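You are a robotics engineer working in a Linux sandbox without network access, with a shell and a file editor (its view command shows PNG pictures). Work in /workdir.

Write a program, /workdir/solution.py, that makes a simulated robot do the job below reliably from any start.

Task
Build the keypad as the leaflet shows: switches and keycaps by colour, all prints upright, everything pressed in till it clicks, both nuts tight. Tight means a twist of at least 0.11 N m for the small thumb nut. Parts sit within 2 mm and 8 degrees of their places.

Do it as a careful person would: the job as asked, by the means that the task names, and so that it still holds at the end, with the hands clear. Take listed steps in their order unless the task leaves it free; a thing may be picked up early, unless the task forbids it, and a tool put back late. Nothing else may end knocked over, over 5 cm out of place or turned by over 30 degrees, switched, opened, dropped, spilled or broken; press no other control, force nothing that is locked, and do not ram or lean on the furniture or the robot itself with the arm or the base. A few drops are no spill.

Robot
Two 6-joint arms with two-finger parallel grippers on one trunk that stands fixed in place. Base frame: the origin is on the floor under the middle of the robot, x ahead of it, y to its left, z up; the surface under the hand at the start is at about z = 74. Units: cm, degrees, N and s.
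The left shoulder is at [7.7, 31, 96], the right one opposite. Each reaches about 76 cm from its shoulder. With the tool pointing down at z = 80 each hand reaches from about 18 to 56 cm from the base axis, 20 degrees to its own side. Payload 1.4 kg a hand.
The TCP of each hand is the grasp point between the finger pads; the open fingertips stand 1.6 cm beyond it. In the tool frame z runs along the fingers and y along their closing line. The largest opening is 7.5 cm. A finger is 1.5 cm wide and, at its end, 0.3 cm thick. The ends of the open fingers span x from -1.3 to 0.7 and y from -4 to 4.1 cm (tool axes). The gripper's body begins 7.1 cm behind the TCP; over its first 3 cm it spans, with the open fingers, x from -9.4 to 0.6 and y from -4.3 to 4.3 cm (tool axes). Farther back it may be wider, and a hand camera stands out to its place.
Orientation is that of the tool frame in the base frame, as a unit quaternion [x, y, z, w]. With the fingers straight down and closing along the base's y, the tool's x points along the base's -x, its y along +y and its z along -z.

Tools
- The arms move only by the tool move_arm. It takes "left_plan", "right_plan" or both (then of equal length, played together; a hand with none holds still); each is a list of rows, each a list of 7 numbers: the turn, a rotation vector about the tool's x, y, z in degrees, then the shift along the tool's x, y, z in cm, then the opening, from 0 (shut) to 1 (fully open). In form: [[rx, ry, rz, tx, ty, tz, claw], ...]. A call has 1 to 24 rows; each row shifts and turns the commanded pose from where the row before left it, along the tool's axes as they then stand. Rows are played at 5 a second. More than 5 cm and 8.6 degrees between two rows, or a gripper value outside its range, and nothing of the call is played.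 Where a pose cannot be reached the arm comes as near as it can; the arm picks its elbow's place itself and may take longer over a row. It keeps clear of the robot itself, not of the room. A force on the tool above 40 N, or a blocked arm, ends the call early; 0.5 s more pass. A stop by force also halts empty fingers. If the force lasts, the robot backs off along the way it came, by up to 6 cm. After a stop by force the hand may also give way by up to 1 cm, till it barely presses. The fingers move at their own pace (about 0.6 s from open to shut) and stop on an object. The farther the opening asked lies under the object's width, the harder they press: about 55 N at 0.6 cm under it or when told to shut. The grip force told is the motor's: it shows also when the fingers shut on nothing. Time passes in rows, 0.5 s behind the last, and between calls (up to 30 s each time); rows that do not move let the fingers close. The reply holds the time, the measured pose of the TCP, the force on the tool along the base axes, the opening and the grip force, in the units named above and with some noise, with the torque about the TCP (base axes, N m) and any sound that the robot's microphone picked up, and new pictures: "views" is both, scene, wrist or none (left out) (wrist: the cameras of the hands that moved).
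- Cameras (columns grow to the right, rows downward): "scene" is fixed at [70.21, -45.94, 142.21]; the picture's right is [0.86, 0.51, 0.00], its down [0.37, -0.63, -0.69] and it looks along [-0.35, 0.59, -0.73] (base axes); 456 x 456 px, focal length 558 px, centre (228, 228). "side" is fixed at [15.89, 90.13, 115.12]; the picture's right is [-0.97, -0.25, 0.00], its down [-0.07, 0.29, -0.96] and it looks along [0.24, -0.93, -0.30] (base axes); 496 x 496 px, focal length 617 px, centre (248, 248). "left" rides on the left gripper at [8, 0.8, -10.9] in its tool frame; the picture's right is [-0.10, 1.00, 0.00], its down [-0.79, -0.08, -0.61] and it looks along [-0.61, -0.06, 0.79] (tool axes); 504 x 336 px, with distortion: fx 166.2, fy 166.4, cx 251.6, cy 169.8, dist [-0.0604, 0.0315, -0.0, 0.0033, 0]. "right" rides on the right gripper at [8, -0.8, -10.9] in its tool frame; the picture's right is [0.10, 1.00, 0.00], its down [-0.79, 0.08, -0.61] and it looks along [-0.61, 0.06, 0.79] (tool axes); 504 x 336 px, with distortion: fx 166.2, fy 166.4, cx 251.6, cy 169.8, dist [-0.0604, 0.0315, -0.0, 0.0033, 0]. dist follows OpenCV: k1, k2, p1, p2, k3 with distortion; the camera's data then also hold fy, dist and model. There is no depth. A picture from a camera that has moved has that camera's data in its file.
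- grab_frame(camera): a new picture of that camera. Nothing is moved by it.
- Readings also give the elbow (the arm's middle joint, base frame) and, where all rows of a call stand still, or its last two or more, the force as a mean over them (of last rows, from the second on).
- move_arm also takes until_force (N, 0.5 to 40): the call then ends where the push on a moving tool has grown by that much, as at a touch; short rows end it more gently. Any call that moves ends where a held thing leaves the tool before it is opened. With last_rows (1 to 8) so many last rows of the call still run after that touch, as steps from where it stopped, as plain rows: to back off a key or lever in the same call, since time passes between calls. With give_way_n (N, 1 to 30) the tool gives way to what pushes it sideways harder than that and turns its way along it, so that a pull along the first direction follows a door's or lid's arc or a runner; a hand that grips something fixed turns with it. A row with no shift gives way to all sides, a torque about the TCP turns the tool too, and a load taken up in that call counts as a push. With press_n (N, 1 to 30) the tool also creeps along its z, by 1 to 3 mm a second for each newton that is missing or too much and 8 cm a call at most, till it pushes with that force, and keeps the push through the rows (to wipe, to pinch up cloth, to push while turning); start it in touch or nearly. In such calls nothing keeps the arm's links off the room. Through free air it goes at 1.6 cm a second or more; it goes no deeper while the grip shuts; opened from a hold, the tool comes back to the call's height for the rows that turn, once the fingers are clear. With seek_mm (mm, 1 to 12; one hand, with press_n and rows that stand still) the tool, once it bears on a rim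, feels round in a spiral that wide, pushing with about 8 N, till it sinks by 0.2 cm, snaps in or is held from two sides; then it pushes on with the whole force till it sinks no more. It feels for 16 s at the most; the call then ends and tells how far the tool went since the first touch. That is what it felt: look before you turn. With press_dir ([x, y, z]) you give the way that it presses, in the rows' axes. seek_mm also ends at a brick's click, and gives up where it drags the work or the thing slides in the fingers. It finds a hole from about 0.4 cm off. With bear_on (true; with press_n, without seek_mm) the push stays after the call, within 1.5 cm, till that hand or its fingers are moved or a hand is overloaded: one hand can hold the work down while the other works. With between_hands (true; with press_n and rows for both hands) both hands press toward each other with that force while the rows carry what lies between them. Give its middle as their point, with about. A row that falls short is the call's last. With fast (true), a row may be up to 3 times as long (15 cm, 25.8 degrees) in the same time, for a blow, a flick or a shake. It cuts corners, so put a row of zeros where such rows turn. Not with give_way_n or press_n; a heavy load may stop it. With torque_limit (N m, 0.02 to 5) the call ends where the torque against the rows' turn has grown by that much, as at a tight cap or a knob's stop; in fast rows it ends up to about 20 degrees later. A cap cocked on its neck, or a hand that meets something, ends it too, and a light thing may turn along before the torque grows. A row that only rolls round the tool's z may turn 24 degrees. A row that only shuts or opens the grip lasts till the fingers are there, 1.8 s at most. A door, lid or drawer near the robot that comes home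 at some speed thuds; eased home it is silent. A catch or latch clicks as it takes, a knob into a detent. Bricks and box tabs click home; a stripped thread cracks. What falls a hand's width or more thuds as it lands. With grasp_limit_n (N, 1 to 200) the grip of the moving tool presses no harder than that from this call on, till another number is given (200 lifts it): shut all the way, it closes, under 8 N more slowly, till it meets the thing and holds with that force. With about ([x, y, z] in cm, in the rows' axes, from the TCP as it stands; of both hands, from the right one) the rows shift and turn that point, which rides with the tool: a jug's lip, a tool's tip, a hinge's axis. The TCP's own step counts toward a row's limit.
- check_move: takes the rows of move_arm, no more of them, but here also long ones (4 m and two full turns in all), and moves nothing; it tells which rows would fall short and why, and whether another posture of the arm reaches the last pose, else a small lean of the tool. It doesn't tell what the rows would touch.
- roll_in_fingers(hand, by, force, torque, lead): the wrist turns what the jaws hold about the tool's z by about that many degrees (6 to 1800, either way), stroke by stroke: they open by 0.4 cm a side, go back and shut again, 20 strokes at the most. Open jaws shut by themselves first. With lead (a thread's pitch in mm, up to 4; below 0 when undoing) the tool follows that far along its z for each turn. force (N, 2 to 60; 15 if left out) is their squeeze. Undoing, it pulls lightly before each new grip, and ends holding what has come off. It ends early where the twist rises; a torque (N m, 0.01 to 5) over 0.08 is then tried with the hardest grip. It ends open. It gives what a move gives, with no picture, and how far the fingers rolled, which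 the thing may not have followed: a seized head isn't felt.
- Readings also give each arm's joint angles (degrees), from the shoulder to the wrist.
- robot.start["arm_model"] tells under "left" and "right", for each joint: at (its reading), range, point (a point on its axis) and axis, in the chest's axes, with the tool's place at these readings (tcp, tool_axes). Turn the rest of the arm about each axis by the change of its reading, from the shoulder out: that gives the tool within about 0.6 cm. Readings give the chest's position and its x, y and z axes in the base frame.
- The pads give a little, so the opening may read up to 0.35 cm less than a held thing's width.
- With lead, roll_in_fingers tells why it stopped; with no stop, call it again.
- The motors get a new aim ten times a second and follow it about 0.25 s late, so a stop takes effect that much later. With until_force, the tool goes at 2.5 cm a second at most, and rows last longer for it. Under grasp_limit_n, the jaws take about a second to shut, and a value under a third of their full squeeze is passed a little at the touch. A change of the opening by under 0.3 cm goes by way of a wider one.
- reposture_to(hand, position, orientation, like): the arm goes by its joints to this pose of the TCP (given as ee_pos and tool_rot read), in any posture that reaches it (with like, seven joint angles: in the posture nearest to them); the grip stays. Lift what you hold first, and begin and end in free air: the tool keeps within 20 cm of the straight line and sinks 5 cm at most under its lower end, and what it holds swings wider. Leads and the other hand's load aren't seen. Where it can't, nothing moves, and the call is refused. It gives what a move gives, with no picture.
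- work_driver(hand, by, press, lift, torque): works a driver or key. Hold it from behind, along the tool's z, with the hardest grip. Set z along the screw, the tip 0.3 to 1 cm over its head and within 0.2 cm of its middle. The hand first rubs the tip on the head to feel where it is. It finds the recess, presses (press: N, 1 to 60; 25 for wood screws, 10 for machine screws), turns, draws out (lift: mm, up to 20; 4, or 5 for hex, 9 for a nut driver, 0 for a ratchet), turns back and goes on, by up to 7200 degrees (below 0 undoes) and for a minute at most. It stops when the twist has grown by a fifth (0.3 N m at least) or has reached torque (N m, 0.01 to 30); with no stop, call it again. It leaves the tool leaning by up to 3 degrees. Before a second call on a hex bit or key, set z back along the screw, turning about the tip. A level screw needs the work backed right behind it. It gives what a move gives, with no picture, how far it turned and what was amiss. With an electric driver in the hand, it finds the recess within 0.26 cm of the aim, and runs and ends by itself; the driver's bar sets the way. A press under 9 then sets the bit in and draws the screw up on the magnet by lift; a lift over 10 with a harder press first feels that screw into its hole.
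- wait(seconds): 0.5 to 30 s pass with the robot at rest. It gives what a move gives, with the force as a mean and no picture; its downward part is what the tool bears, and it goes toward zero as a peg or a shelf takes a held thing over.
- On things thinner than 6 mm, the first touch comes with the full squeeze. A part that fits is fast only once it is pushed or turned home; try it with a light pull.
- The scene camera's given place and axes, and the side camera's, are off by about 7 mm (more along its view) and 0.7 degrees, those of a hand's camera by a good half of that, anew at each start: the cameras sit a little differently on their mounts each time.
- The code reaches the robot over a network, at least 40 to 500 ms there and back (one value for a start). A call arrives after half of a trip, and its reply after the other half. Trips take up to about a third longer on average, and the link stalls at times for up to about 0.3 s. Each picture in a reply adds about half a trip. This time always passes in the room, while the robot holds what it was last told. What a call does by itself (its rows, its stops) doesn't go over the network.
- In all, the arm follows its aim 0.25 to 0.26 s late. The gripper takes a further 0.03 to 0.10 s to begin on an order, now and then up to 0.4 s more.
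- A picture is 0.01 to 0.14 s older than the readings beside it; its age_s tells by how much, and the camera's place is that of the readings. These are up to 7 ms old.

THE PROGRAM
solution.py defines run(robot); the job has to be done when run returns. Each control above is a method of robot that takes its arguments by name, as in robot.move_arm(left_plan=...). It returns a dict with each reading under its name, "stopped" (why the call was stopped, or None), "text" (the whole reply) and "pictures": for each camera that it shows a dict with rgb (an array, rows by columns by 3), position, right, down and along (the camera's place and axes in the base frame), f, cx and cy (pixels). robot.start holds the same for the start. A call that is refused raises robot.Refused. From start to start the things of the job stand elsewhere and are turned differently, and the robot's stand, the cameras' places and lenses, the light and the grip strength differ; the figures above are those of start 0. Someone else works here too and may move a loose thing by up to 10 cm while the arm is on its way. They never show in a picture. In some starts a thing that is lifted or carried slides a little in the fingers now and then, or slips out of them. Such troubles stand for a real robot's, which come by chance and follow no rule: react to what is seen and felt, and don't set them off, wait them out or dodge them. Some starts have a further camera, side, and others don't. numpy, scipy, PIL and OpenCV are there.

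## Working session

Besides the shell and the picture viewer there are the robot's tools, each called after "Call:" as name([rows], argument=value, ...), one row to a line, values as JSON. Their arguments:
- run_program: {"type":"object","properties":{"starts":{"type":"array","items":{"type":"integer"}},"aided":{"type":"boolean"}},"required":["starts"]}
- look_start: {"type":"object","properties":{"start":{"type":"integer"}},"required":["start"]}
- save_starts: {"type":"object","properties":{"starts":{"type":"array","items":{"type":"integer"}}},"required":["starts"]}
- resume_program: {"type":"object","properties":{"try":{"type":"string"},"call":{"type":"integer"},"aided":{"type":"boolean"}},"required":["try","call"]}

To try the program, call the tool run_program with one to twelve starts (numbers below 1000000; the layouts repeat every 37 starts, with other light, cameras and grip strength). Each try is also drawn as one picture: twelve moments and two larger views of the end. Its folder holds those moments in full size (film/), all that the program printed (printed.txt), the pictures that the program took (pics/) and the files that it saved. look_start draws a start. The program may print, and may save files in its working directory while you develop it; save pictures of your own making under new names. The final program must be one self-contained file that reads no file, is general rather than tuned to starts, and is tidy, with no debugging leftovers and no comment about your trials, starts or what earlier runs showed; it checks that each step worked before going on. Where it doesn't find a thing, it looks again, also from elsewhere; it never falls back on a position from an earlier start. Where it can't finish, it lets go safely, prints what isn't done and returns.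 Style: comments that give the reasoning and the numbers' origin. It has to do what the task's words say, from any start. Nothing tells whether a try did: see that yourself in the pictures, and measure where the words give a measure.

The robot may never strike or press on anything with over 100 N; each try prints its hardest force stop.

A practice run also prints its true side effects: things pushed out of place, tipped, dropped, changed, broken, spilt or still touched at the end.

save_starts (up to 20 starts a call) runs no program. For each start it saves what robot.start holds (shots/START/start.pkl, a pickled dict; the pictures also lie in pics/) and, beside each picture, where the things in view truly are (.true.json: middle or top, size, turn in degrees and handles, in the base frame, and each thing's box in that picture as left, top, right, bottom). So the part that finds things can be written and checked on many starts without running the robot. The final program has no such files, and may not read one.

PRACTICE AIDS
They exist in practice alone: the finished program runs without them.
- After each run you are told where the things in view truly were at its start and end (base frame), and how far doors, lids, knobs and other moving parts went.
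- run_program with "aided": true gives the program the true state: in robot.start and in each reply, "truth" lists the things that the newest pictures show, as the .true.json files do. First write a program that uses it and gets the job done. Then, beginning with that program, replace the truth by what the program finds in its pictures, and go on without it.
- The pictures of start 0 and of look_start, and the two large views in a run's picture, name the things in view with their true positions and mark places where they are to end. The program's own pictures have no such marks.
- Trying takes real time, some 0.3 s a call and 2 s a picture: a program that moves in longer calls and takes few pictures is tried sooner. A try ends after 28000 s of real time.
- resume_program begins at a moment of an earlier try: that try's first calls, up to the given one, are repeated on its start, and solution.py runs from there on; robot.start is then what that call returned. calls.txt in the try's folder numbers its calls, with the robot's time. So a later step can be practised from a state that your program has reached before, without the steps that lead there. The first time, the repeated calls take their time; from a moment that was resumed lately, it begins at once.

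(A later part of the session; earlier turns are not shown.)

```bash
cd /workdir; cat src/e_arm.py src/j_feel.py exp/dev.py
```

```text
# ---------------------------------------------------------------- the arms

DOWN = np.diag([-1.0, 1.0, -1.0])       # fingers straight down, closing along y
FULL_OPENING = 7.5
# Where the hand cameras ride on the tool by design (place in cm, turn in degrees).
MOUNTS = {'left': ((8.01, 0.775, -10.835), (-28.47, -31.36, 91.76)),
          'right': ((8.01, -0.777, -10.84), (-30.59, -27.71, 81.10))}
MOUNT_SPREAD = np.r_[np.full(3, 0.005), np.full(3, 0.3)]
# The robot keeps a ball round each gripper and one round its camera (middle in tool axes, radius)
# off the front top edge (x, z) of its own body. Fitted to the answers of check_move.
BALLS = [((-4.3, 0, -5.8), 9.7), ((8.3, 0, -12.1), 4.9)]
BODY = np.array([13.9, 83.0])
# The body as the hand cameras see it: a slab that overhangs the table's near edge.
SLAB_FRONT = 17.3
SLAB = box(0, 0, 81.5, 85.2, 2 * SLAB_FRONT, 100, 'none')


def body_room(read):
    return min(norm(np.maximum(read(middle)[::2] - BODY, 0)) - radius for middle, radius in BALLS)


class Ear:
    """Counts the catches by their sound: one snaps as it takes, and pops as it lets go again."""

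    def __init__(self):
        self.snaps = self.pops = 0

    def note(self, reply):
        sounds = ' '.join(re.findall('heard:.*', reply['text']))
        self.snaps += sounds.count('snap')
        self.pops += sounds.count('pop')


class Chain:
    """The six joints of an arm, from the robot's own model."""

    JOINTS = [0, 1, 3, 4, 5, 6]         # the model's third joint is a dummy

    def __init__(self, model, chest):
        self.zero = np.array(model['at'])[self.JOINTS]
        self.low, self.high = np.array(model['range'])[self.JOINTS].T
        self.points = chest(np.array(model['point'])[self.JOINTS])
        self.axes = unit(np.array(model['axis'])[self.JOINTS]) @ chest.R.T
        self.tool = chest * Pose(model['tcp'], Rotation.from_matrix(np.array(model['tool_axes']).T).as_matrix())

    def forward(self, joints):
        """The tool's pose, and how it is nudged by one degree of each joint."""
        R, p, axes, points = np.eye(3), np.zeros(3), [], []
        for axis, point, angle in zip(self.axes, self.points, np.radians(joints - self.zero)):
            axes.append(R @ axis)
            points.append(R @ point + p)
            R = R @ turn(axis * angle)
            p = points[-1] - R @ point
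        tool = Pose(p, R) * self.tool
        return tool, np.radians(np.c_[axes, np.cross(axes, tool.p - points)].T)

    def inverse(self, pose, joints):
        """Joint angles for a pose, by damped least squares, and by how much they miss it (cm)."""
        weight = np.array([20, 20, 20, 1, 1, 1])
        for _ in range(30):
            tool, J = self.forward(joints)
            miss, J = pose.minus(tool) * weight, J * weight[:, None]
            if norm(miss) < 0.002:
                break
            step = np.linalg.solve(J.T @ J + 3e-4 * np.eye(6), J.T @ miss)
            joints = np.clip(joints + step * min(1, 25 / abs(step).max()), self.low, self.high)
        return joints, norm(miss)


class Arm:
    """One arm. Its methods speak of the tool's true pose; `errors` links that to the readings.

    errors: per joint an offset, a part that grows with the angle and a part that grows with
    the weight's lever (degrees); then a shift of the shoulder and a nudge of the camera."""

    SPREAD = np.r_[np.full(6, 3.0), np.full(12, 1.0), np.full(3, 0.3)]
    STIFFNESS = np.array([80, 80, 80, 10, 10, 10.0])       # N m per radian, from the force readings
    MIDDLE = np.array([0, 35, 85, 55, 90, 0.0])      # a usual working posture

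    def __init__(self, robot, name, ear):
        start = robot.start
        self.robot, self.name, self.side = robot, name, 1 if name == 'left' else -1
        self.chain = Chain(start['arm_model'][name], Pose(start['chest position'], np.array(start['chest axes']).T))
        self.shoulder = self.chain.points[0]
        self.design = Pose(MOUNTS[name][0], turn(np.radians(MOUNTS[name][1])))
        self.errors, self.ear = np.zeros(27), ear
        self.note(start)
        self.aim, self.claw, self.astray = self.read, min(1.0, self.opening / FULL_OPENING), True
        self.slip = np.zeros(6)         # what the errors left unexplained in the newest picture

    def note(self, reply):
        self.reply = reply
        self.read = Pose(reply[self.name + '_ee_pos'], Rotation.from_quat(reply[self.name + '_tool_rot']).as_matrix())
        self.joints = np.array(reply[self.name + '_joint angles'])[Chain.JOINTS]
        self.joints = self.chain.inverse(self.read, self.joints)[0]     # the pose is read more finely
        self.opening = reply[self.name + '_grip_width']
        self.force = np.array(reply[self.name + '_wrist_force'])  #D
        self.ear.note(reply)

    @property
    def mount(self):
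        return self.design.nudged(self.errors[21:])

    @property
    def tool(self):
        return self.corrected(self.read, self.joints)[0].nudged(self.slip)

    def corrected(self, read, joints):
        """The true pose for a reading, and how it is nudged by each of the errors but the camera's."""
        told, J = self.chain.forward(joints)
        parts = np.c_[np.eye(6), np.diag((joints - self.MIDDLE) / 60), np.diag(np.degrees(J[5]) / 30)]
        true, J = self.chain.forward(joints + parts @ self.errors[:18])
        return (true * told.inv() * read).moved(self.errors[18:21]), np.c_[J @ parts, np.eye(6)[:, 3:]]

    def bearing(self, point):
        return float(np.degrees(np.arctan2(*(point - self.shoulder)[1::-1])))

    def solve(self, pose):
        """The reading and the joint angles at which the tool truly has this pose (None: out of reach)."""
        bearing = self.bearing(pose.p)
        roll = wrap(np.degrees(np.arctan2(-pose.R[0, 1], pose.R[1, 1])) - bearing)
        joints = self.MIDDLE + self.side * np.array([-bearing, 0, 0, 0, 0, np.clip(roll, -110, 110)])
        read = pose = pose.nudged(-self.slip)
        for _ in range(3):
            joints, miss = self.chain.inverse(read, joints)
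            if miss > 3:
                break
            read = read * self.corrected(read, joints)[0].inv() * pose
        return (read, joints) if miss < 0.02 else (None, None)

    def leant(self, pose):
        """The pose with the fingers leaning away from the shoulder as far as it takes to reach it."""
        outward = about_z(self.bearing(pose.p))
        for lean in range(0, 65, 8):
            leaning = Pose(pose.p, outward @ about_y(-lean) @ outward.T @ pose.R)
            if self.solve(leaning)[0]:
                return leaning
        return pose

    def rows_through(self, poses, scale=1.0):
        """Rows from the commanded pose through some others, and where they end. The robot rounds
        rows to hundredths, so each row also makes up for the rounding of the one before."""
        aim, rows = self.aim, []
        for pose in poses:
            start, step = aim, pose.minus(aim)
            n = int(max(1, np.ceil(max(norm(step[3:]) / 4.9, np.degrees(norm(step[:3])) / 8.4) / scale)))
            for k in range(1, n + 1):
                d = aim.inv() * start.nudged(step * k / n)
                row = np.round([*np.degrees(turn_vector(d.R)), *d.p, self.claw], 2)
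                aim = aim * Pose(row[3:6], turn(np.radians(row[:3])))
                rows.append(row.tolist())
        return rows, aim

    def follow(self, poses, rest=0, **options):
        """Command a row of poses (as they are to be read), then stand still for some rows.
        Tells whether all was played; if not, the robot has set the commanded pose anew."""
        rows, self.aim = self.rows_through(poses, 3 if options.get('fast') else 1)
        rows += [[0] * 6 + [self.claw]] * rest
        for k in range(0, len(rows), 24):
            self.note(self.robot.move_arm(**{self.name + '_plan': rows[k:k + 24]}, views='none', **options))
            if self.reply['stopped'] or 'out of reach' in self.reply['text']:
                self.aim, self.astray = self.read, True
                return False
        return True

    def play(self, path, rest=0, **options):
        """Command a row of joint angles."""
        return self.follow([self.chain.forward(joints)[0] for joints in path], rest, **options)

    @property
    def command(self):
        return self.chain.inverse(self.aim, self.joints)[0]

    def glide(self, joints, rows, rest=0, **options):
        return self.play(np.linspace(self.command, joints, rows + 1)[1:], rest, **options)

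    def lead(self, joints, force):
        """How far the command has to lead each joint for the tool to push with a force (a vector)."""
        return np.degrees(force @ np.degrees(self.chain.forward(joints)[1][3:]) / 100 / self.STIFFNESS)

    def reach(self, pose):
        """The joint angles for a true pose."""
        joints = self.solve(pose)[1]
        if joints is None:
            raise Trouble(f'the {self.name} hand cannot reach {pose.p.round(1)}')
        return joints

    def allows(self, *poses):
        """Would the robot let the arm go through these poses? It keeps clear of its own body."""
        stations = [self.command, *map(self.reach, poses)]
        path = [joints for a, b in zip(stations, stations[1:]) for joints in np.linspace(a, b, 5)[1:]]
        rows = self.rows_through([self.chain.forward(joints)[0] for joints in path], 20)[0]
        reply = self.robot.check_move(**{self.name + '_plan': rows})
        self.ear.note(reply)
        return 'fall short' not in reply['text']

    def rebase(self):
        """Rows are steps from the commanded pose, which no reading tells. A move by the joints sets it."""
        if self.astray:
            with suppress(self.robot.Refused):
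                self.note(self.robot.reposture_to(hand=self.name, position=self.aim.p.tolist(),
                                                  orientation=Rotation.from_matrix(self.aim.R).as_quat().tolist(),
                                                  like=self.reply[self.name + '_joint angles']))
                self.astray = False

    def move(self, pose, pace=4.5):
        """Go straight to a near pose, `pace` cm a row at most."""
        return self.follow(between(self.aim, self.chain.forward(self.reach(pose))[0], pace))

    def shift(self, step, pace=4.5):
        """Nudge the commanded pose by a shift, or by a turn and a shift (room axes)."""
        return self.follow(between(self.aim, self.aim.nudged(np.r_[np.zeros(6 - len(step)), step]), pace))

    def press(self, height, force):
        """Go straight down to a height, and push with a force if something holds the tool there."""
        joints = self.reach(Pose([*self.tool.p[:2], height], self.tool.R))
        self.glide(joints + self.lead(joints, -force * UP), 3, 1)

    def correction(self, miss):
        """The joints' turns that take out a sideways miss. The elbow and the shoulder, which have the most
        friction, are left alone; the shoulder makes up the height as it comes down."""
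        weight, turns = np.array([4, 4, 8, 1, 1, 1]), np.zeros(6)
        J = self.chain.forward(self.joints)[1][:, [0, 1, 3, 4, 5]] * weight[:, None]
        turns[[0, 3, 4, 5]] = np.linalg.lstsq(J, miss * weight, rcond=None)[0][[0, 2, 3, 4]]
        return turns

    def push(self, force):
        """Push with a force (a vector) where the tool is."""
        self.glide(self.joints + self.lead(self.joints, force), 3)

    def rise(self, height):
        """Go straight up from where the tool is. The shoulder's friction is taken up first, as the other
        joints would run ahead of it and draw the fingers inward by 0.4 cm."""
        start, slack = self.tool, -0.9 * np.eye(6)[1]
        self.play([self.reach(self.leant(start.raised(z))) + slack for z in np.linspace(0, height, 4)])

    def grip(self, opening, **options):
        self.claw = min(1.0, opening / FULL_OPENING)
        self.follow([], 2, **options)

    def shoot(self):
        self.note(self.robot.move_arm(**{self.name + '_plan': [[0] * 6 + [self.claw]]}, views='wrist'))
        return Shot(self.reply['pictures'][self.name], self)

    def find_mount(self, shots):
        """Fit the open fingers' outline: that tells how the camera truly sits on the tool.
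        In the mean of several pictures the fingers stay sharp and the background evens out."""
        shot = copy.copy(shots[0])
        shot.rgb = np.mean([s.rgb for s in shots], 0)
        ends = np.array([(a, b) for side in (-1, 1) for outline in [finger(FINGER, shot.opening, side)[::-side]]
                         for a, b in zip(outline, outline[1:])])
        edges = np.array([s[:6] for a, b in ends for s in edge_samples(a, b, UP, UP, False)])[::2]
        nudge, prior = np.zeros(6), np.diag(MOUNT_SPREAD ** -2)
        for reach in (10, 7, 5, 4, 3, 2, 2, 1.5, 1.5):
            def seen(step, points=edges[:, :3]):
                return shot.pixels(self.design.nudged(nudge + step).inv()(points))
            pixels = seen(0)
            normals = unit((seen(0, edges[:, :3] + 0.01 * edges[:, 3:]) - pixels)[:, ::-1] * [1, -1])
            offset, strength = shot.edges_near(pixels, normals, reach, rising=True)
            J = np.stack([np.sum((seen(1e-4 * e) - pixels) * normals, 1) * 1e4 for e in np.eye(6)], 1)
            weight = (strength > 20) / (1 + (offset / (0.3 * reach)) ** 2) / Fit.EDGE_SD ** 2
            info = (J.T * weight) @ J + prior
            nudge = nudge + np.linalg.solve(info, (J.T * weight) @ offset - prior @ nudge)
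        self.errors[21:], self.mount_covariance = nudge, np.linalg.inv(info)
        return float(np.mean((strength > 20) & (abs(offset) < 0.6)))


# ---------------------------------------------------------------- finding a hole by touch

SINK = 0.1              # cm by which the soft arm reads too low under the push of a tap
SHOULDER = np.eye(6)[1]         # one degree down of the shoulder's joint


class Hole:
    """What is known of where a hole truly is, as odds for its offset from where the pictures put it."""

    REACH = 0.45        # the pictures are never farther off; a drop beyond that is some other edge
    OFFSETS = np.moveaxis(np.mgrid[-REACH:REACH:37j, -REACH:REACH:37j], 0, -1)      # 0.025 cm apart

    def __init__(self, play):
        far = np.linalg.norm(self.OFFSETS, axis=2)
        self.play, self.odds = play, np.exp(-0.5 * (far / 0.08) ** 2) + 0.05 * np.exp(-0.5 * (far / 0.2) ** 2)

    def missed(self, offset):
        self.odds *= 1 - 0.8 * np.exp(-(np.linalg.norm(self.OFFSETS - offset[:2], axis=2) / self.play) ** 4)

    def found(self, offset):
        self.odds = np.exp(-0.5 * (np.linalg.norm(self.OFFSETS - offset[:2], axis=2) / 0.1) ** 2)

    @property
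    def best(self):
        """Where to aim, as taps scatter by 0.07 cm."""
        odds = ndimage.gaussian_filter(self.odds, 0.07 / 0.025)
        return np.r_[self.OFFSETS[np.unravel_index(np.argmax(odds), odds.shape)], 0]


class Tapper:
    """Taps a held part on the rim of its hole. Only the shoulder's joint lifts and drops it: the others
    stay put by their friction, so the taps land within a millimetre of each other."""

    def __init__(self, hold, goal):
        """goal: the tool's pose with the part over the hole, at the rim's height."""
        self.hold, self.arm, self.goal, self.target = hold, hold.arm, goal, None
        self.arm.move(goal.raised(0.7), pace=1)
        self.command = self.arm.reach(goal)
        self.drop = SHOULDER / -self.arm.chain.forward(self.command)[1][5, 1]     # degrees for 1 cm down

    def tap(self, aim):
        """Tap at an offset from the goal. Returns the offset at which the tool has landed."""
        arm, target = self.arm, self.goal.moved(aim)
        # 0.5 cm up and 0.6 cm down, each with the joint's friction on top.
        up, down = -0.5 * self.drop - 0.7 * SHOULDER, 0.6 * self.drop + 0.8 * SHOULDER
        lifted = self.command + up
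        if self.target and norm((target.p - self.target.p)[:2]) < 0.3:
            miss = 0.4 * self.target.minus(arm.tool) + target.minus(self.target)
            self.command = self.command + arm.correction(miss * [1, 1, 1, 1, 1, 0])
        else:
            for gain in (0.9, 0.6):     # a long step is measured in the air
                arm.play([self.command + up] * 2)
                miss = target.minus(arm.tool)
                if norm(miss[3:5]) > 2:
                    raise Trouble(f'something holds the {self.hold.thing.name} back')
                self.command = self.command + gain * arm.correction(miss)
        self.target = target
        if not arm.play([lifted, *np.linspace(self.command + up, self.command + down, 4)]) or not self.hold.firm:
            raise Trouble(f'the {self.hold.thing.name} has slipped')
        return arm.tool.p - self.goal.p

    def follow_ray(self, height):
        """A part that touches too high or too low lies elsewhere on the camera's line of sight."""
        ray = self.goal.R @ (self.hold.pose.p - self.arm.mount.p)
        shift = ray / ray[2] * height
        self.goal, self.hold.pose = self.goal.moved(shift), self.hold.pose.moved(-shift @ self.goal.R)
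        self.command = self.command - height * self.drop
LIMIT=5400
class TimeUp(BaseException): pass
def note(arm,tag):
    if heard(arm): say('     ..',tag,heard(arm))
class Counted:
    def __init__(s,r): s.r=r; s.n=0; s.start=r.start; s.Refused=r.Refused; s.truth=r.start.get('truth'); s.time=0
    def __getattr__(s,k):
        f=getattr(s.r,k)
        def g(**kw):
            if time.time()-T0>LIMIT: raise TimeUp()
            rep=f(**kw); s.n+=1; s.time=rep.get('time_s',s.time)
            if rep.get('truth'): s.truth=rep['truth']
            x=[l for l in rep['text'].split('\n') if not l.startswith(('left_','right_','time','chest','truth','stops so'))and l and l not in('taken','every row is in reach') and 'joints allow' not in l]
            if x: open('texts.txt','a').write(f"{s.n} {s.time} {k} {x}"[:600]+'\n')
            if rep.get('stopped') or k!='check_move' and 'out of reach' in rep['text']: say('  !!',s.n,x)
            return rep
        return g
SHOTS=[]; TAPS=[]; T0=time.time(); START=int(os.getcwd().split('start')[-1]) if 'start' in os.getcwd() else 0
def clock(job): r=job.arms[0].robot; return f'[n {r.n} t {r.time:.0f} real {time.time()-T0:.0f} cpu {time.process_time():.0f} loose {job.loose}]'
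def heard(arm): return ' '.join(l for l in arm.reply['text'].split('\n') if 'heard' in l)
def P2(P): return (P.p.copy(),P.R.copy())
def keep(job,shot,fits):
    a=shot.arm; h=getattr(job,'hold',None)
    SHOTS.append(dict(n=a.robot.n,arm=a.name,png=cv2.imencode('.png',shot.rgb.astype(np.uint8))[1],pose=P2(shot.pose),mount=P2(a.mount),read=P2(shot.read),joints=shot.joints,slip=shot.slip,errors=a.errors.copy(),table=a.table_colour,
        opening=shot.opening,focal=shot.focal,centre=shot.centre,lens=shot.lens,things=[(t.kind,t.colour,*P2(t.pose),t.votes.copy(),[round(f.share,2) for s,u,f in fits if u is t and s is shot]) for t in job.world.things],
        hold=h and (h.thing.kind,h.thing.colour,*P2(h.pose)),placed=list(PLACED),truth=a.robot.truth))
    if len(SHOTS)%10==0: dump(job)
PLACED=[]
def dump(job):
    pickle.dump(dict(shots=SHOTS,taps=TAPS,bound=job.terrain.bound,model={k:job.arms[0].robot.start[k] for k in('arm_model','chest position','chest axes')}),open('dev.pkl','wb'))
def after(job,arm,thing,seat): PLACED.append((thing.kind,thing.colour,*P2(seat)))
def true_rel(job):
    T=job.arms[0].robot.truth or []; B=[t for t in T if t['name']=='keypad base']
    if B:
        B=standing(*B[0]['centre'][:2],B[0]['yaw']); say('  TRUTH',[(t['name'],B.inv()(t['centre'])[:2].round(1).tolist(),round(t['foot_top_z'][0]-74,2),round(wrap(t['yaw']-B.yaw)),t['tilt']) for t in T[1:] if np.all(abs(B.inv()(t['centre'])[:2])<[9,3])],'base',B.p[:2],round(B.yaw))
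def wrap_up(job):
    try:
        say('END',clock(job)); job.view(job.pad.pose.p,0,CRUISE,job.pad); true_rel(job)
    except BaseException: pass
    dump(job)
_install=Job.install
def install(job,kind,colour,seat):
    try: _install(job,kind,colour,seat)
    except Failure as e:
        say('GAVE UP',kind,colour,e); print('GAVE UP',kind,colour)
        if kind in LONG_PARTS: raise
        job.free_hand()
Job.install=install
```

```bash
cd /workdir; cat src/g_plan.py src/f_world.py
```

```text
# ---------------------------------------------------------------- choosing a grasp

# Where the jaws take a part. x, y, tips: the place of the fingertips in its frame, high enough to clear
# the plate. length, width: what the jaws span along its x and y. step: degrees between the ways
# they may close on it. side: how far they are tipped about its x.
Handle = namedtuple('Handle', 'tips length width step x y side', defaults=(0, 0, 0))
# symmetry: the least turn that makes no difference. rim, seat: the height of its foot above the table
# when it just misses its place, and when it is in. play: by how much it may be off and still go in.
Spec = namedtuple('Spec', 'handle symmetry rim seat play')
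SPECS = {'board': Spec(Handle(-0.17, 16.8, 5.6, 180), 360, 3.25, 1.77, 0.10),
         'plate': Spec(Handle(0.0, 16.8, 5.6, 180), 360, 3.25, 2.0, 0.10),
         'nut': Spec(Handle(0.25, 1.6, 1.6, 30), 30, 3.32, 2.9, 0.06),
         'display': Spec(Handle(0.75, 3.9, 1.85, 90), 360, 2.42, 1.97, 0.07),
         'controller': Spec(Handle(0.75, 3.4, 1.75, 90), 360, 2.42, 1.97, 0.06),
         'switch': Spec(Handle(0.6, 1.55, 1.55, 90), 90, 2.42, 1.97, 0.09),
         'cap': Spec(Handle(0.2, 1.8, 1.8, 90), 360, 3.29, 3.1, 0.08),       # its key gives way under a tap
         'knob': Spec(Handle(0.6, 1.95, 1.95, 30), 30, 3.93, 2.9, 0.10)}
LEANS = (0, 8, -8, 16, -16, 24, -24, 32, -32, 39)       # at more than that the hand meets the table
HOVER = 2.5             # the hand looks from so far above a grasp
SPARE, RELEASE = 1.4, 0.9       # it opens so much wider than a part to take it, and to let it go


def handles(kind):
    """A small part is held by its middle, a long one also off it. Where that is out of reach, the board
    can be lifted by a shaft and the plate with the jaws tipped, which is good for carrying only."""
    middle = SPECS[kind].handle
    if kind == 'board':
        return [middle._replace(x=x) for x in (0, -4, 4)] + [Handle(0.85, 0.6, 0.6, 30, x, y) for x, y in SHAFTS]
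    if kind == 'plate':
        return [middle._replace(x=x, side=side) for x in (0, -4, 4) for side in (0, -8, 8, -16, 16)]
    return [middle]


def hand_points(opening):
    """Points on the fingers, the gripper's body (from the task) and the camera, in tool axes."""
    outline = np.vstack([np.linspace(a, b, 4, endpoint=False) for a, b in zip(FINGER, FINGER[1:])])
    outline = np.vstack([outline, outline[outline[:, 0] < 0] + [0, 0.25, 0], outline * [1, 0, 1]])
    body = [(x, y, -7.1) for x in np.linspace(-9.4, 0.6, 8) for y in np.linspace(-4.3, 4.3, 7)]
    camera = [(x, y, -9.0) for x in (4, 6, 8, 10) for y in (-2.5, 0, 2.5)]
    return np.vstack([finger(outline, opening, -1), finger(outline, opening, 1), body, camera])


def gap(points, shape):
    """The least distance from the points to a shape's bodies (a lower bound; below 0 inside)."""
    return min(((points @ normals.T - offsets).max(1).min() for normals, offsets, _ in shape.bodies), default=9.0)


class Grasp:
    """A way to hold a part by a handle: the jaws are turned by `heading` about the part's upright,
    and lean by `lean` about their closing line. `tool` is their pose in the part's frame."""

    def __init__(self, arm, handle, heading, lean):
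        self.arm, self.handle, self.heading, self.lean = arm, handle, heading, lean
        self.key, self.rough = (arm, handle, lean, heading), bool(handle.y or handle.side)
        self.width = handle.width if heading % 180 == 0 else handle.length
        self.opening = min(FULL_OPENING, self.width + SPARE)
        R = about_x(handle.side) @ about_z(heading) @ about_y(-lean) @ DOWN
        # The tip's middle is at tool x = 0.15; a lean brings one of its corners, 0.55 off, down.
        # With the jaws tipped, the higher finger still has to reach the part's foot.
        height = handle.tips + abs(np.sin(np.radians([lean, handle.side]))) @ [0.55, -self.width / 2]
        self.tool = Pose([handle.x, handle.y, height] - R @ [0.15, 0, TIP], R)

    def shortfall(self, pose):
        """By how much the table keeps the fingers off their place, with the part at a pose."""
        return max(0, TABLE - (pose * self.tool)(hand_points(self.width + 0.5))[:, 2].min())

    def at(self, pose):
        return (pose * self.tool).raised(self.shortfall(pose))

    def blind(self, pose):
        """Does the robot's body hide the part from the hand's camera?"""
        tool = pose * self.tool
        return SLAB.hides(tool.p[None], tool.raised(HOVER)(self.arm.mount.p))[0]


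class Planner:
    """Weighs the ways to carry one part to its place, by a cost in which 1 is a slight drawback."""

    def __init__(self, bench, thing):
        self.bench, self.terrain, self.thing = bench, bench.terrain, thing
        self.others = [other for other in bench.world.things if other is not thing]
        self.spec, self.long = SPECS[thing.kind], thing.kind in LONG_PARTS
        self.verdicts, self.neighbours = {}, {}

    def around(self, pose):
        """The shape of the other things near a pose."""
        if pose not in self.neighbours:
            self.neighbours[pose] = joined(t.shape.hiding().at(t.pose) for t in self.others
                                           if norm(t.pose.p - pose.p) < 8 + 9 * self.long + 9 * (t.kind in LONG_PARTS))
        return self.neighbours[pose]

    def strain(self, grasp, pose, spares=(SPARE,), room=0.15):
        """How awkward a grasp is with the part at a pose. spares: by how much the jaws get wider than
        the part. room: how far the hand is to stay from other things."""
        tool = grasp.at(pose)
        points = tool(np.vstack([hand_points(grasp.width + spare) for spare in spares]))
        bound, likely = self.terrain.depths(points[points[:, 2] > TABLE + 0.05])
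        if likely.max() > 2:
            return np.inf
        read, joints = grasp.arm.solve(tool.raised(HOVER))
        if joints is None or abs(joints[5]) > 112 or joints[2] < 20:
            return np.inf
        body = body_room(read.raised(-HOVER))
        if body < -0.3:
            return np.inf
        # Each term: how far something falls below what is comfortable, in units of a slight drawback.
        lacks = [(60 - joints[2]) / 20, (abs(joints[5]) - 85) / 25, (1.0 - body) / 0.4, grasp.shortfall(pose) / 0.07,
                 (room - gap(points, self.around(pose))) / 0.1, (likely.max() - 1) / 0.4, (min(bound.max(), 5) - 1) / 2.5]
        return np.sum(np.maximum(lacks, 0) ** 2) + 25 * np.mean(bound > 0) + 3 * grasp.blind(pose)

    def allowed(self, grasp, pose):
        key = grasp, pose
        if key not in self.verdicts:
            tool = grasp.at(pose)
            self.verdicts[key] = grasp.arm.solve(tool)[0] and self.bench.allows(grasp.arm, tool.raised(HOVER), tool)
        return self.verdicts[key]

    def options(self, pose, placing):
        """(cost, grasp) of all that reaches the part at a pose, the cheapest first. A lean costs, above all
        in placing, as it flattens the camera's view and lets the wrist give way. The keys stand too close
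        for a finger between them, so there the jaws close across the row."""
        found, margins = [], ((0, RELEASE), 0.15 if self.long else 0.3) if placing else ()
        for arm, handle, lean in product(self.bench.arms, handles(self.thing.kind), LEANS):
            for heading in range(0, 360, 180 if placing and self.thing.kind in ('switch', 'cap') else handle.step):
                grasp = Grasp(arm, handle, heading, lean)
                if norm((pose(grasp.tool.p) - arm.shoulder)[:2]) < 56 + lean / 3 and not (placing and grasp.rough):
                    cost = self.strain(grasp, pose, *margins) + abs(handle.x) / 5 + abs(handle.side) / 8 \
                        + (1 if placing else 0.3) * ((lean / 20) ** 2 + abs(lean) / 40)
                    found.append((cost + 2 * self.thing.failures.count(grasp.key), grasp))
        return sorted((option for option in found if option[0] < np.inf), key=lambda option: option[0])

    def spots(self, *arms):
        """(cost, pose) of places to set the part down, handy for these arms. There is seldom room
        for a long part on the table, but it can lie across the keypad, above all the small ones."""
        places = self.terrain.points[::4, ::4, 0].reshape(-1, 3).astype(float)
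        cost = sum(((np.hypot(*(places - arm.shoulder)[:, :2].T) - 38) / 6) ** 2 for arm in arms) \
            + (np.maximum(0, 32 - places[:, 0]) / 4) ** 2 + (np.maximum(0, abs(places[:, 1]) - 22) / 4) ** 2
        size = np.array([self.spec.handle.length, self.spec.handle.width, 0]) / 2
        outline = size * [(x, y, 0) for x in np.linspace(-1, 1, 13) for y in (-1, 0, 1)]
        found, free = [], self.terrain.free(self.others)
        for yaw in range(0, 360, 30):
            room = free[self.terrain.cells(places[:, None] + outline @ about_z(yaw).T)].min(1)
            total = cost + np.where(room > 0.5, (np.maximum(0, 2.6 - room) / 0.6) ** 2, np.inf)
            found += [(0.2 * total[k], standing(*places[k, :2], yaw)) for k in np.argsort(total)[:2] if total[k] < np.inf]
        if self.long and self.bench.pad in self.others:
            for yaw in (70, 90, 110, 250, 270, 290):
                pose = self.bench.pad.pose * standing(0, 0, yaw, self.spec.seat - 0.1)
                found.append(((min(0, gap(pose.raised(0.2)(outline), self.around(pose))) / 0.1) ** 2, pose))
        return found

    def spot(self, grasp):
        """Where best to set the part down from a grasp."""
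        spots = [(cost + self.strain(grasp, pose), pose) for cost, pose in self.spots(grasp.arm)]
        return next((pose for cost, pose in sorted(spots, key=lambda spot: spot[0])
                     if cost < np.inf and self.allowed(grasp, pose)), None)

    def detours(self, picks, places):
        """Plans in which the part is set down once and taken anew."""
        def best(options, spot):
            return sorted(((cost + self.strain(grasp, spot), grasp) for cost, grasp in options), key=lambda o: o[0])[:2]
        n = 40 if self.long else 5
        return [(cost + s + t, a, b, spot) for cost, spot in self.spots(picks[0][1].arm, places[0][1].arm)
                for (s, a), (t, b) in product(best(picks[:n], spot), best(places[:n], spot))]

    def plan(self, target):
        """(grasp, pose, final): how to pick the part up, where to put it, and whether that is the target.
        The pose may differ from the target by a turn that the part's symmetry allows."""
        source = self.thing.upright
        picks, places = self.options(source, False), self.options(target, True)
        plans = [(s + t, a, b, None) for s, a in picks for t, b in places
                 if a.key[:3] == b.key[:3] and (a.heading - b.heading) % self.spec.symmetry == 0]
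        extra = 5 if self.long else 2.5         # what a detour costs
        if picks and places and min([plan[0] for plan in plans] + [np.inf]) > picks[0][0] + places[0][0] + extra - 1:
            plans += [(cost + extra, *rest) for cost, *rest in self.detours(picks, places)]
        for cost, a, b, spot in sorted(plans, key=lambda plan: plan[0])[:60]:
            if cost < np.inf and self.allowed(a, source) and self.allowed(b, target) \
                    and (not spot or self.allowed(a, spot) and self.allowed(b, spot)):
                say('  plan', self.thing.name, 'cost', float(cost), a.arm.name, a.heading, a.lean, tuple(a.handle)[4:], 'direct' if not spot else ('via', ps(spot), b.arm.name, b.heading, b.lean, b.handle.x))  #D
                return a, spot or target * Pose(R=about_z(b.heading - a.heading)), not spot
        self.thing.sure = False
        raise Trouble(f'no hand can bring the {self.thing.name} to its place')


# ---------------------------------------------------------------- what is where

UPRIGHT = np.array([0.002, 0.002, 1.0, 3.0, 3.0, 0.01])     # spread of a thing that stands on the table
ROUND = UPRIGHT * [1, 1, 0.001, 1, 1, 1]                    # of one whose turn does not show
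ANYHOW = np.array([0.3, 0.3, 1.0, 3.0, 3.0, 1.5])           # and of one that may lie on something
SLIP = np.r_[np.full(3, 0.003), np.full(3, 0.07)]           # what the arm's model leaves unexplained


class Thing:
    """A part, the keypad, or a mere spot of colour. `first` is its pose before the newest sightings."""

    def __init__(self, kind, pose, colour=None, spread=None):
        self.kind, self.colour, self.shape = kind, colour, SHAPES.get(kind)
        self.name = f'{colour} {kind}' if kind in ('switch', 'cap') else kind
        self.spread = np.array(spread) if spread else {'board': ANYHOW, 'plate': ANYHOW, 'nut': ROUND, 'knob': ROUND}.get(kind, UPRIGHT)
        self.pose = self.first = pose
        self.votes = np.zeros(len(self.turns()))    # what the pictures say for each of its turns
        self.sure, self.failures = False, []        # seen from near; the grasps that went wrong

    def turns(self):
        """The poses that differ from its own by the print alone."""
        step = {'cap': 90, 'display': 180, 'controller': 180}.get(self.kind, 360)
        return [self.pose * Pose(R=about_z(yaw)) for yaw in range(0, 360, step)]

    @property
    def upright(self):
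        return self.turns()[np.argmax(self.votes)]


def lever(offset):
    """Carries a nudge about one point over to a point that far from it."""
    x, y, z = offset
    A = np.eye(6)
    A[3:, :3] = [[0, z, -y], [-z, 0, x], [y, -x, 0]]
    return A


def both(R):
    return np.kron(np.eye(2), R)


class Sighting:
    """A thing's pose as one picture tells it, kept in the camera's axes. info and pull are the
    curvature and the slope of the picture's evidence at that pose."""

    def __init__(self, shot, thing, pose, info, pull=np.zeros(6)):
        self.shot, self.thing, self.pose = shot, thing, shot.pose.inv() * pose
        B = both(shot.pose.R)
        info, pull = B.T @ info @ B, B.T @ pull
        # A thing that is a little bigger than thought looks like one that is a little nearer.
        ray = np.r_[0, 0, 0, self.pose.p]
        share = info @ ray / (ray @ info @ ray + (0.002 if thing.kind in LONG_PARTS else 0.03) ** -2)
        self.info, self.pull = info - np.outer(share, info @ ray), pull - share * (ray @ pull)


class Map:
    """The arms' errors and the things' poses, estimated together (an iterated Kalman filter).
    The things are the marks by which the arms are calibrated, better with every picture."""

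    def __init__(self, arms):
        self.arms, self.things = arms, []
        self.covariance = block_diag(*[block for arm in arms
                                       for block in (np.diag(Arm.SPREAD ** 2), arm.mount_covariance)])
        self.first = {arm: arm.errors.copy() for arm in arms}

    def places(self, shots=()):
        ends = np.cumsum([27] * len(self.arms) + [6] * (len(self.things) + len(shots)))
        return {key: np.arange(a, b) for key, a, b in zip([*self.arms, *self.things, *shots], [0, *ends], ends)}

    def add(self, thing):
        thing.first = thing.pose
        self.things.append(thing)
        self.covariance = block_diag(self.covariance, np.diag(thing.spread ** 2))

    def drop(self, thing):
        if thing in self.things:
            index = self.places()[thing]
            self.covariance = np.delete(np.delete(self.covariance, index, 0), index, 1)
            self.things.remove(thing)

    def loosen(self, key, spread):
        """Allow that a thing has moved by about so much since it was last seen."""
        index = self.places()[key]
        self.covariance[index, index] += np.square(spread)

    def adjust(self, sightings, rounds=3, keep=False):
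        """Move all estimates to agree with the sightings. keep: count these as known from now on."""
        shots = list(dict.fromkeys(s.shot for s in sightings))
        at, known = self.places(shots), len(self.covariance)
        prior = block_diag(np.linalg.inv(self.covariance), *[np.diag(SLIP ** -2)] * len(shots))
        for k in range(rounds):
            H, rates = prior.copy(), {shot: shot.locate() for shot in shots}
            g = prior @ np.concatenate([self.first[arm] - arm.errors for arm in self.arms]
                                       + [t.first.minus(t.pose) for t in self.things] + [-s.slip for s in shots])
            for s in sightings:
                J = both(s.shot.pose.R.T) @ np.c_[np.eye(6), -lever(s.thing.pose.p - s.shot.pose.p) @ rates[s.shot]]
                miss = s.pose.minus(s.shot.pose.inv() * s.thing.pose)
                misfit = max(0.0, miss @ s.info @ miss + 2 * miss @ s.pull)
                weight = 1 / (1 + misfit / (20 * 4 ** (rounds - 1 - k)))      # false sightings fade out
                index = np.r_[at[s.thing], at[s.shot.arm], at[s.shot]]
                H[np.ix_(index, index)] += weight * J.T @ s.info @ J
                g[index] += weight * J.T @ (s.info @ miss + s.pull)
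            step = np.linalg.solve(H, g)
            for arm in self.arms:
                arm.errors += step[at[arm]]
            for thing in self.things:
                thing.pose = thing.pose.nudged(step[at[thing]])
            for shot in shots:
                shot.slip = shot.slip + step[at[shot]]
        for shot in shots:
            shot.locate()
        if keep:
            self.covariance = np.linalg.inv(H)[:known, :known]
            self.first = {arm: arm.errors.copy() for arm in self.arms}
            for thing in self.things:
                thing.first = thing.pose


# ---------------------------------------------------------------- a first calibration, by spots of colour

def table_colour(shots):
    """The table's colour to one camera: the commonest colour in the middle of the work space."""
    grid = np.array([(x, y, TABLE) for x in np.arange(30, 56, 0.7) for y in np.arange(-18, 22, 0.7)])
    colours = np.log(5 + np.vstack([sample(cv2.blur(shot.rgb, (3, 3)), pixels[None])[0][shot.clear(pixels, 3)]
                                    for shot in shots for pixels in [shot.project(grid)]]).clip(0))
    centre = np.median(colours, 0)
    for radius in (0.15, 0.1, 0.07):
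        off = colours - centre
        centre = np.median(colours[np.linalg.norm(off - 0.7 * off.mean(1, keepdims=True), axis=1) < radius], 0)
    return np.exp(centre) - 5


def tints(colours):
    """Two numbers for hue and saturation and one for brightness, of colours that were divided
    by the table's. The 0.15 keeps the grain of dark things from counting as colour."""
    r, g, b = np.moveaxis(np.maximum(colours, 0), -1, 0)
    level = (r + g + b) / 3 + 0.15
    return np.stack([(r - g) / 2 ** 0.5 / level, (r + g - 2 * b) / 6 ** 0.5 / level, np.log(level / 1.15)], -1)


def spots(shot):
    """(pixel, hue) of the small coloured patches that stand alone on the table."""
    tint = tints(cv2.GaussianBlur(shot.colours, (0, 0), 0.8))
    strength = np.hypot(tint[..., 0], tint[..., 1])
    found = []
    for outline in cv2.findContours((strength > 0.2).astype(np.uint8), cv2.RETR_EXTERNAL, cv2.CHAIN_APPROX_NONE)[0]:
        outline = outline[:, 0].astype(float)
        if not 12 < len(outline) < 150 or not shot.clear(outline, 2.5).all():
            continue
        middle = cv2.convexHull(outline.astype(np.float32))
        moments = cv2.moments(middle)
        middle = np.array([moments['m10'], moments['m01']]) / max(moments['m00'], 1e-6)
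        sides = cv2.minAreaRect(shot.on_level(outline, SPOT_HEIGHT)[:, :2].astype(np.float32))[1]
        around = sample(tint, (middle + 1.9 * (outline - middle))[None])[0]
        on_table = (np.hypot(around[:, 0], around[:, 1]) < 0.08) & (abs(around[:, 2] + 0.1) < 0.35)
        if 1.2 < min(sides) and max(sides) < 3.6 and on_table.mean() > 0.6 and shot.rays(middle)[0, 2] < -0.55:
            hue = sample(tint, (middle + 0.6 * (outline - middle))[None])[0, :, :2].mean(0)
            found.append((middle, unit(hue)))
    return found


SPOT_HEIGHT = TABLE + 0.55


def calibrate(arms, shots):
    """Bring the arms' errors down to a few millimetres, by matching spots from picture to picture."""
    world, sightings = Map(arms), []
    seen = {shot: spots(shot) for shot in shots}

    def match(shot, slack):
        shot.locate()
        if not seen[shot]:
            return []
        pixels, hues = map(np.array, zip(*seen[shot]))
        places, marks = shot.on_level(pixels, SPOT_HEIGHT), list(world.things)
        offsets = np.array([m.pose.p for m in marks]).reshape(1, -1, 3) - places[:, None]
        offsets[hues @ np.array([m.colour for m in marks]).reshape(-1, 2).T < 0.95] = 99
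        # An arm that is 6 degrees off shifts all spots alike, by up to 3 cm: the pairs vote on that shift.
        shifts = np.vstack([np.zeros(3), offsets[np.linalg.norm(offsets, axis=2) < slack]])
        apart = np.linalg.norm(offsets - shifts[:, None, None], axis=3)
        votes = np.exp(-apart.min(2, initial=9) ** 2).sum(1) - 0.15 * np.linalg.norm(shifts, axis=1)
        found = []
        for place, hue, distances in zip(places, hues, apart[np.argmax(votes)]):
            if distances.min(initial=9) < 0.6 + 0.2 * slack:
                mark = marks[np.argmin(distances)]
            else:
                mark = Thing('spot', Pose(place + shifts[np.argmax(votes)]), hue, [1, 1, 1, 5, 5, 0.15])
                world.add(mark)
            ray = place - shot.pose.p
            across = (np.eye(3) - np.outer(unit(ray), unit(ray))) / (0.004 * norm(ray)) ** 2
            found.append(Sighting(shot, mark, Pose(place), block_diag(np.zeros((3, 3)), across)))
        return found

    for shot in shots:
        sightings += match(shot, 6.0)
        world.adjust(sightings)
    for mark in list(world.things):
        world.drop(mark)
    sightings = [s for shot in shots for s in match(shot, 1.0)]
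    world.adjust(sightings)
    for mark in list(world.things):
        world.drop(mark)
    return world
```

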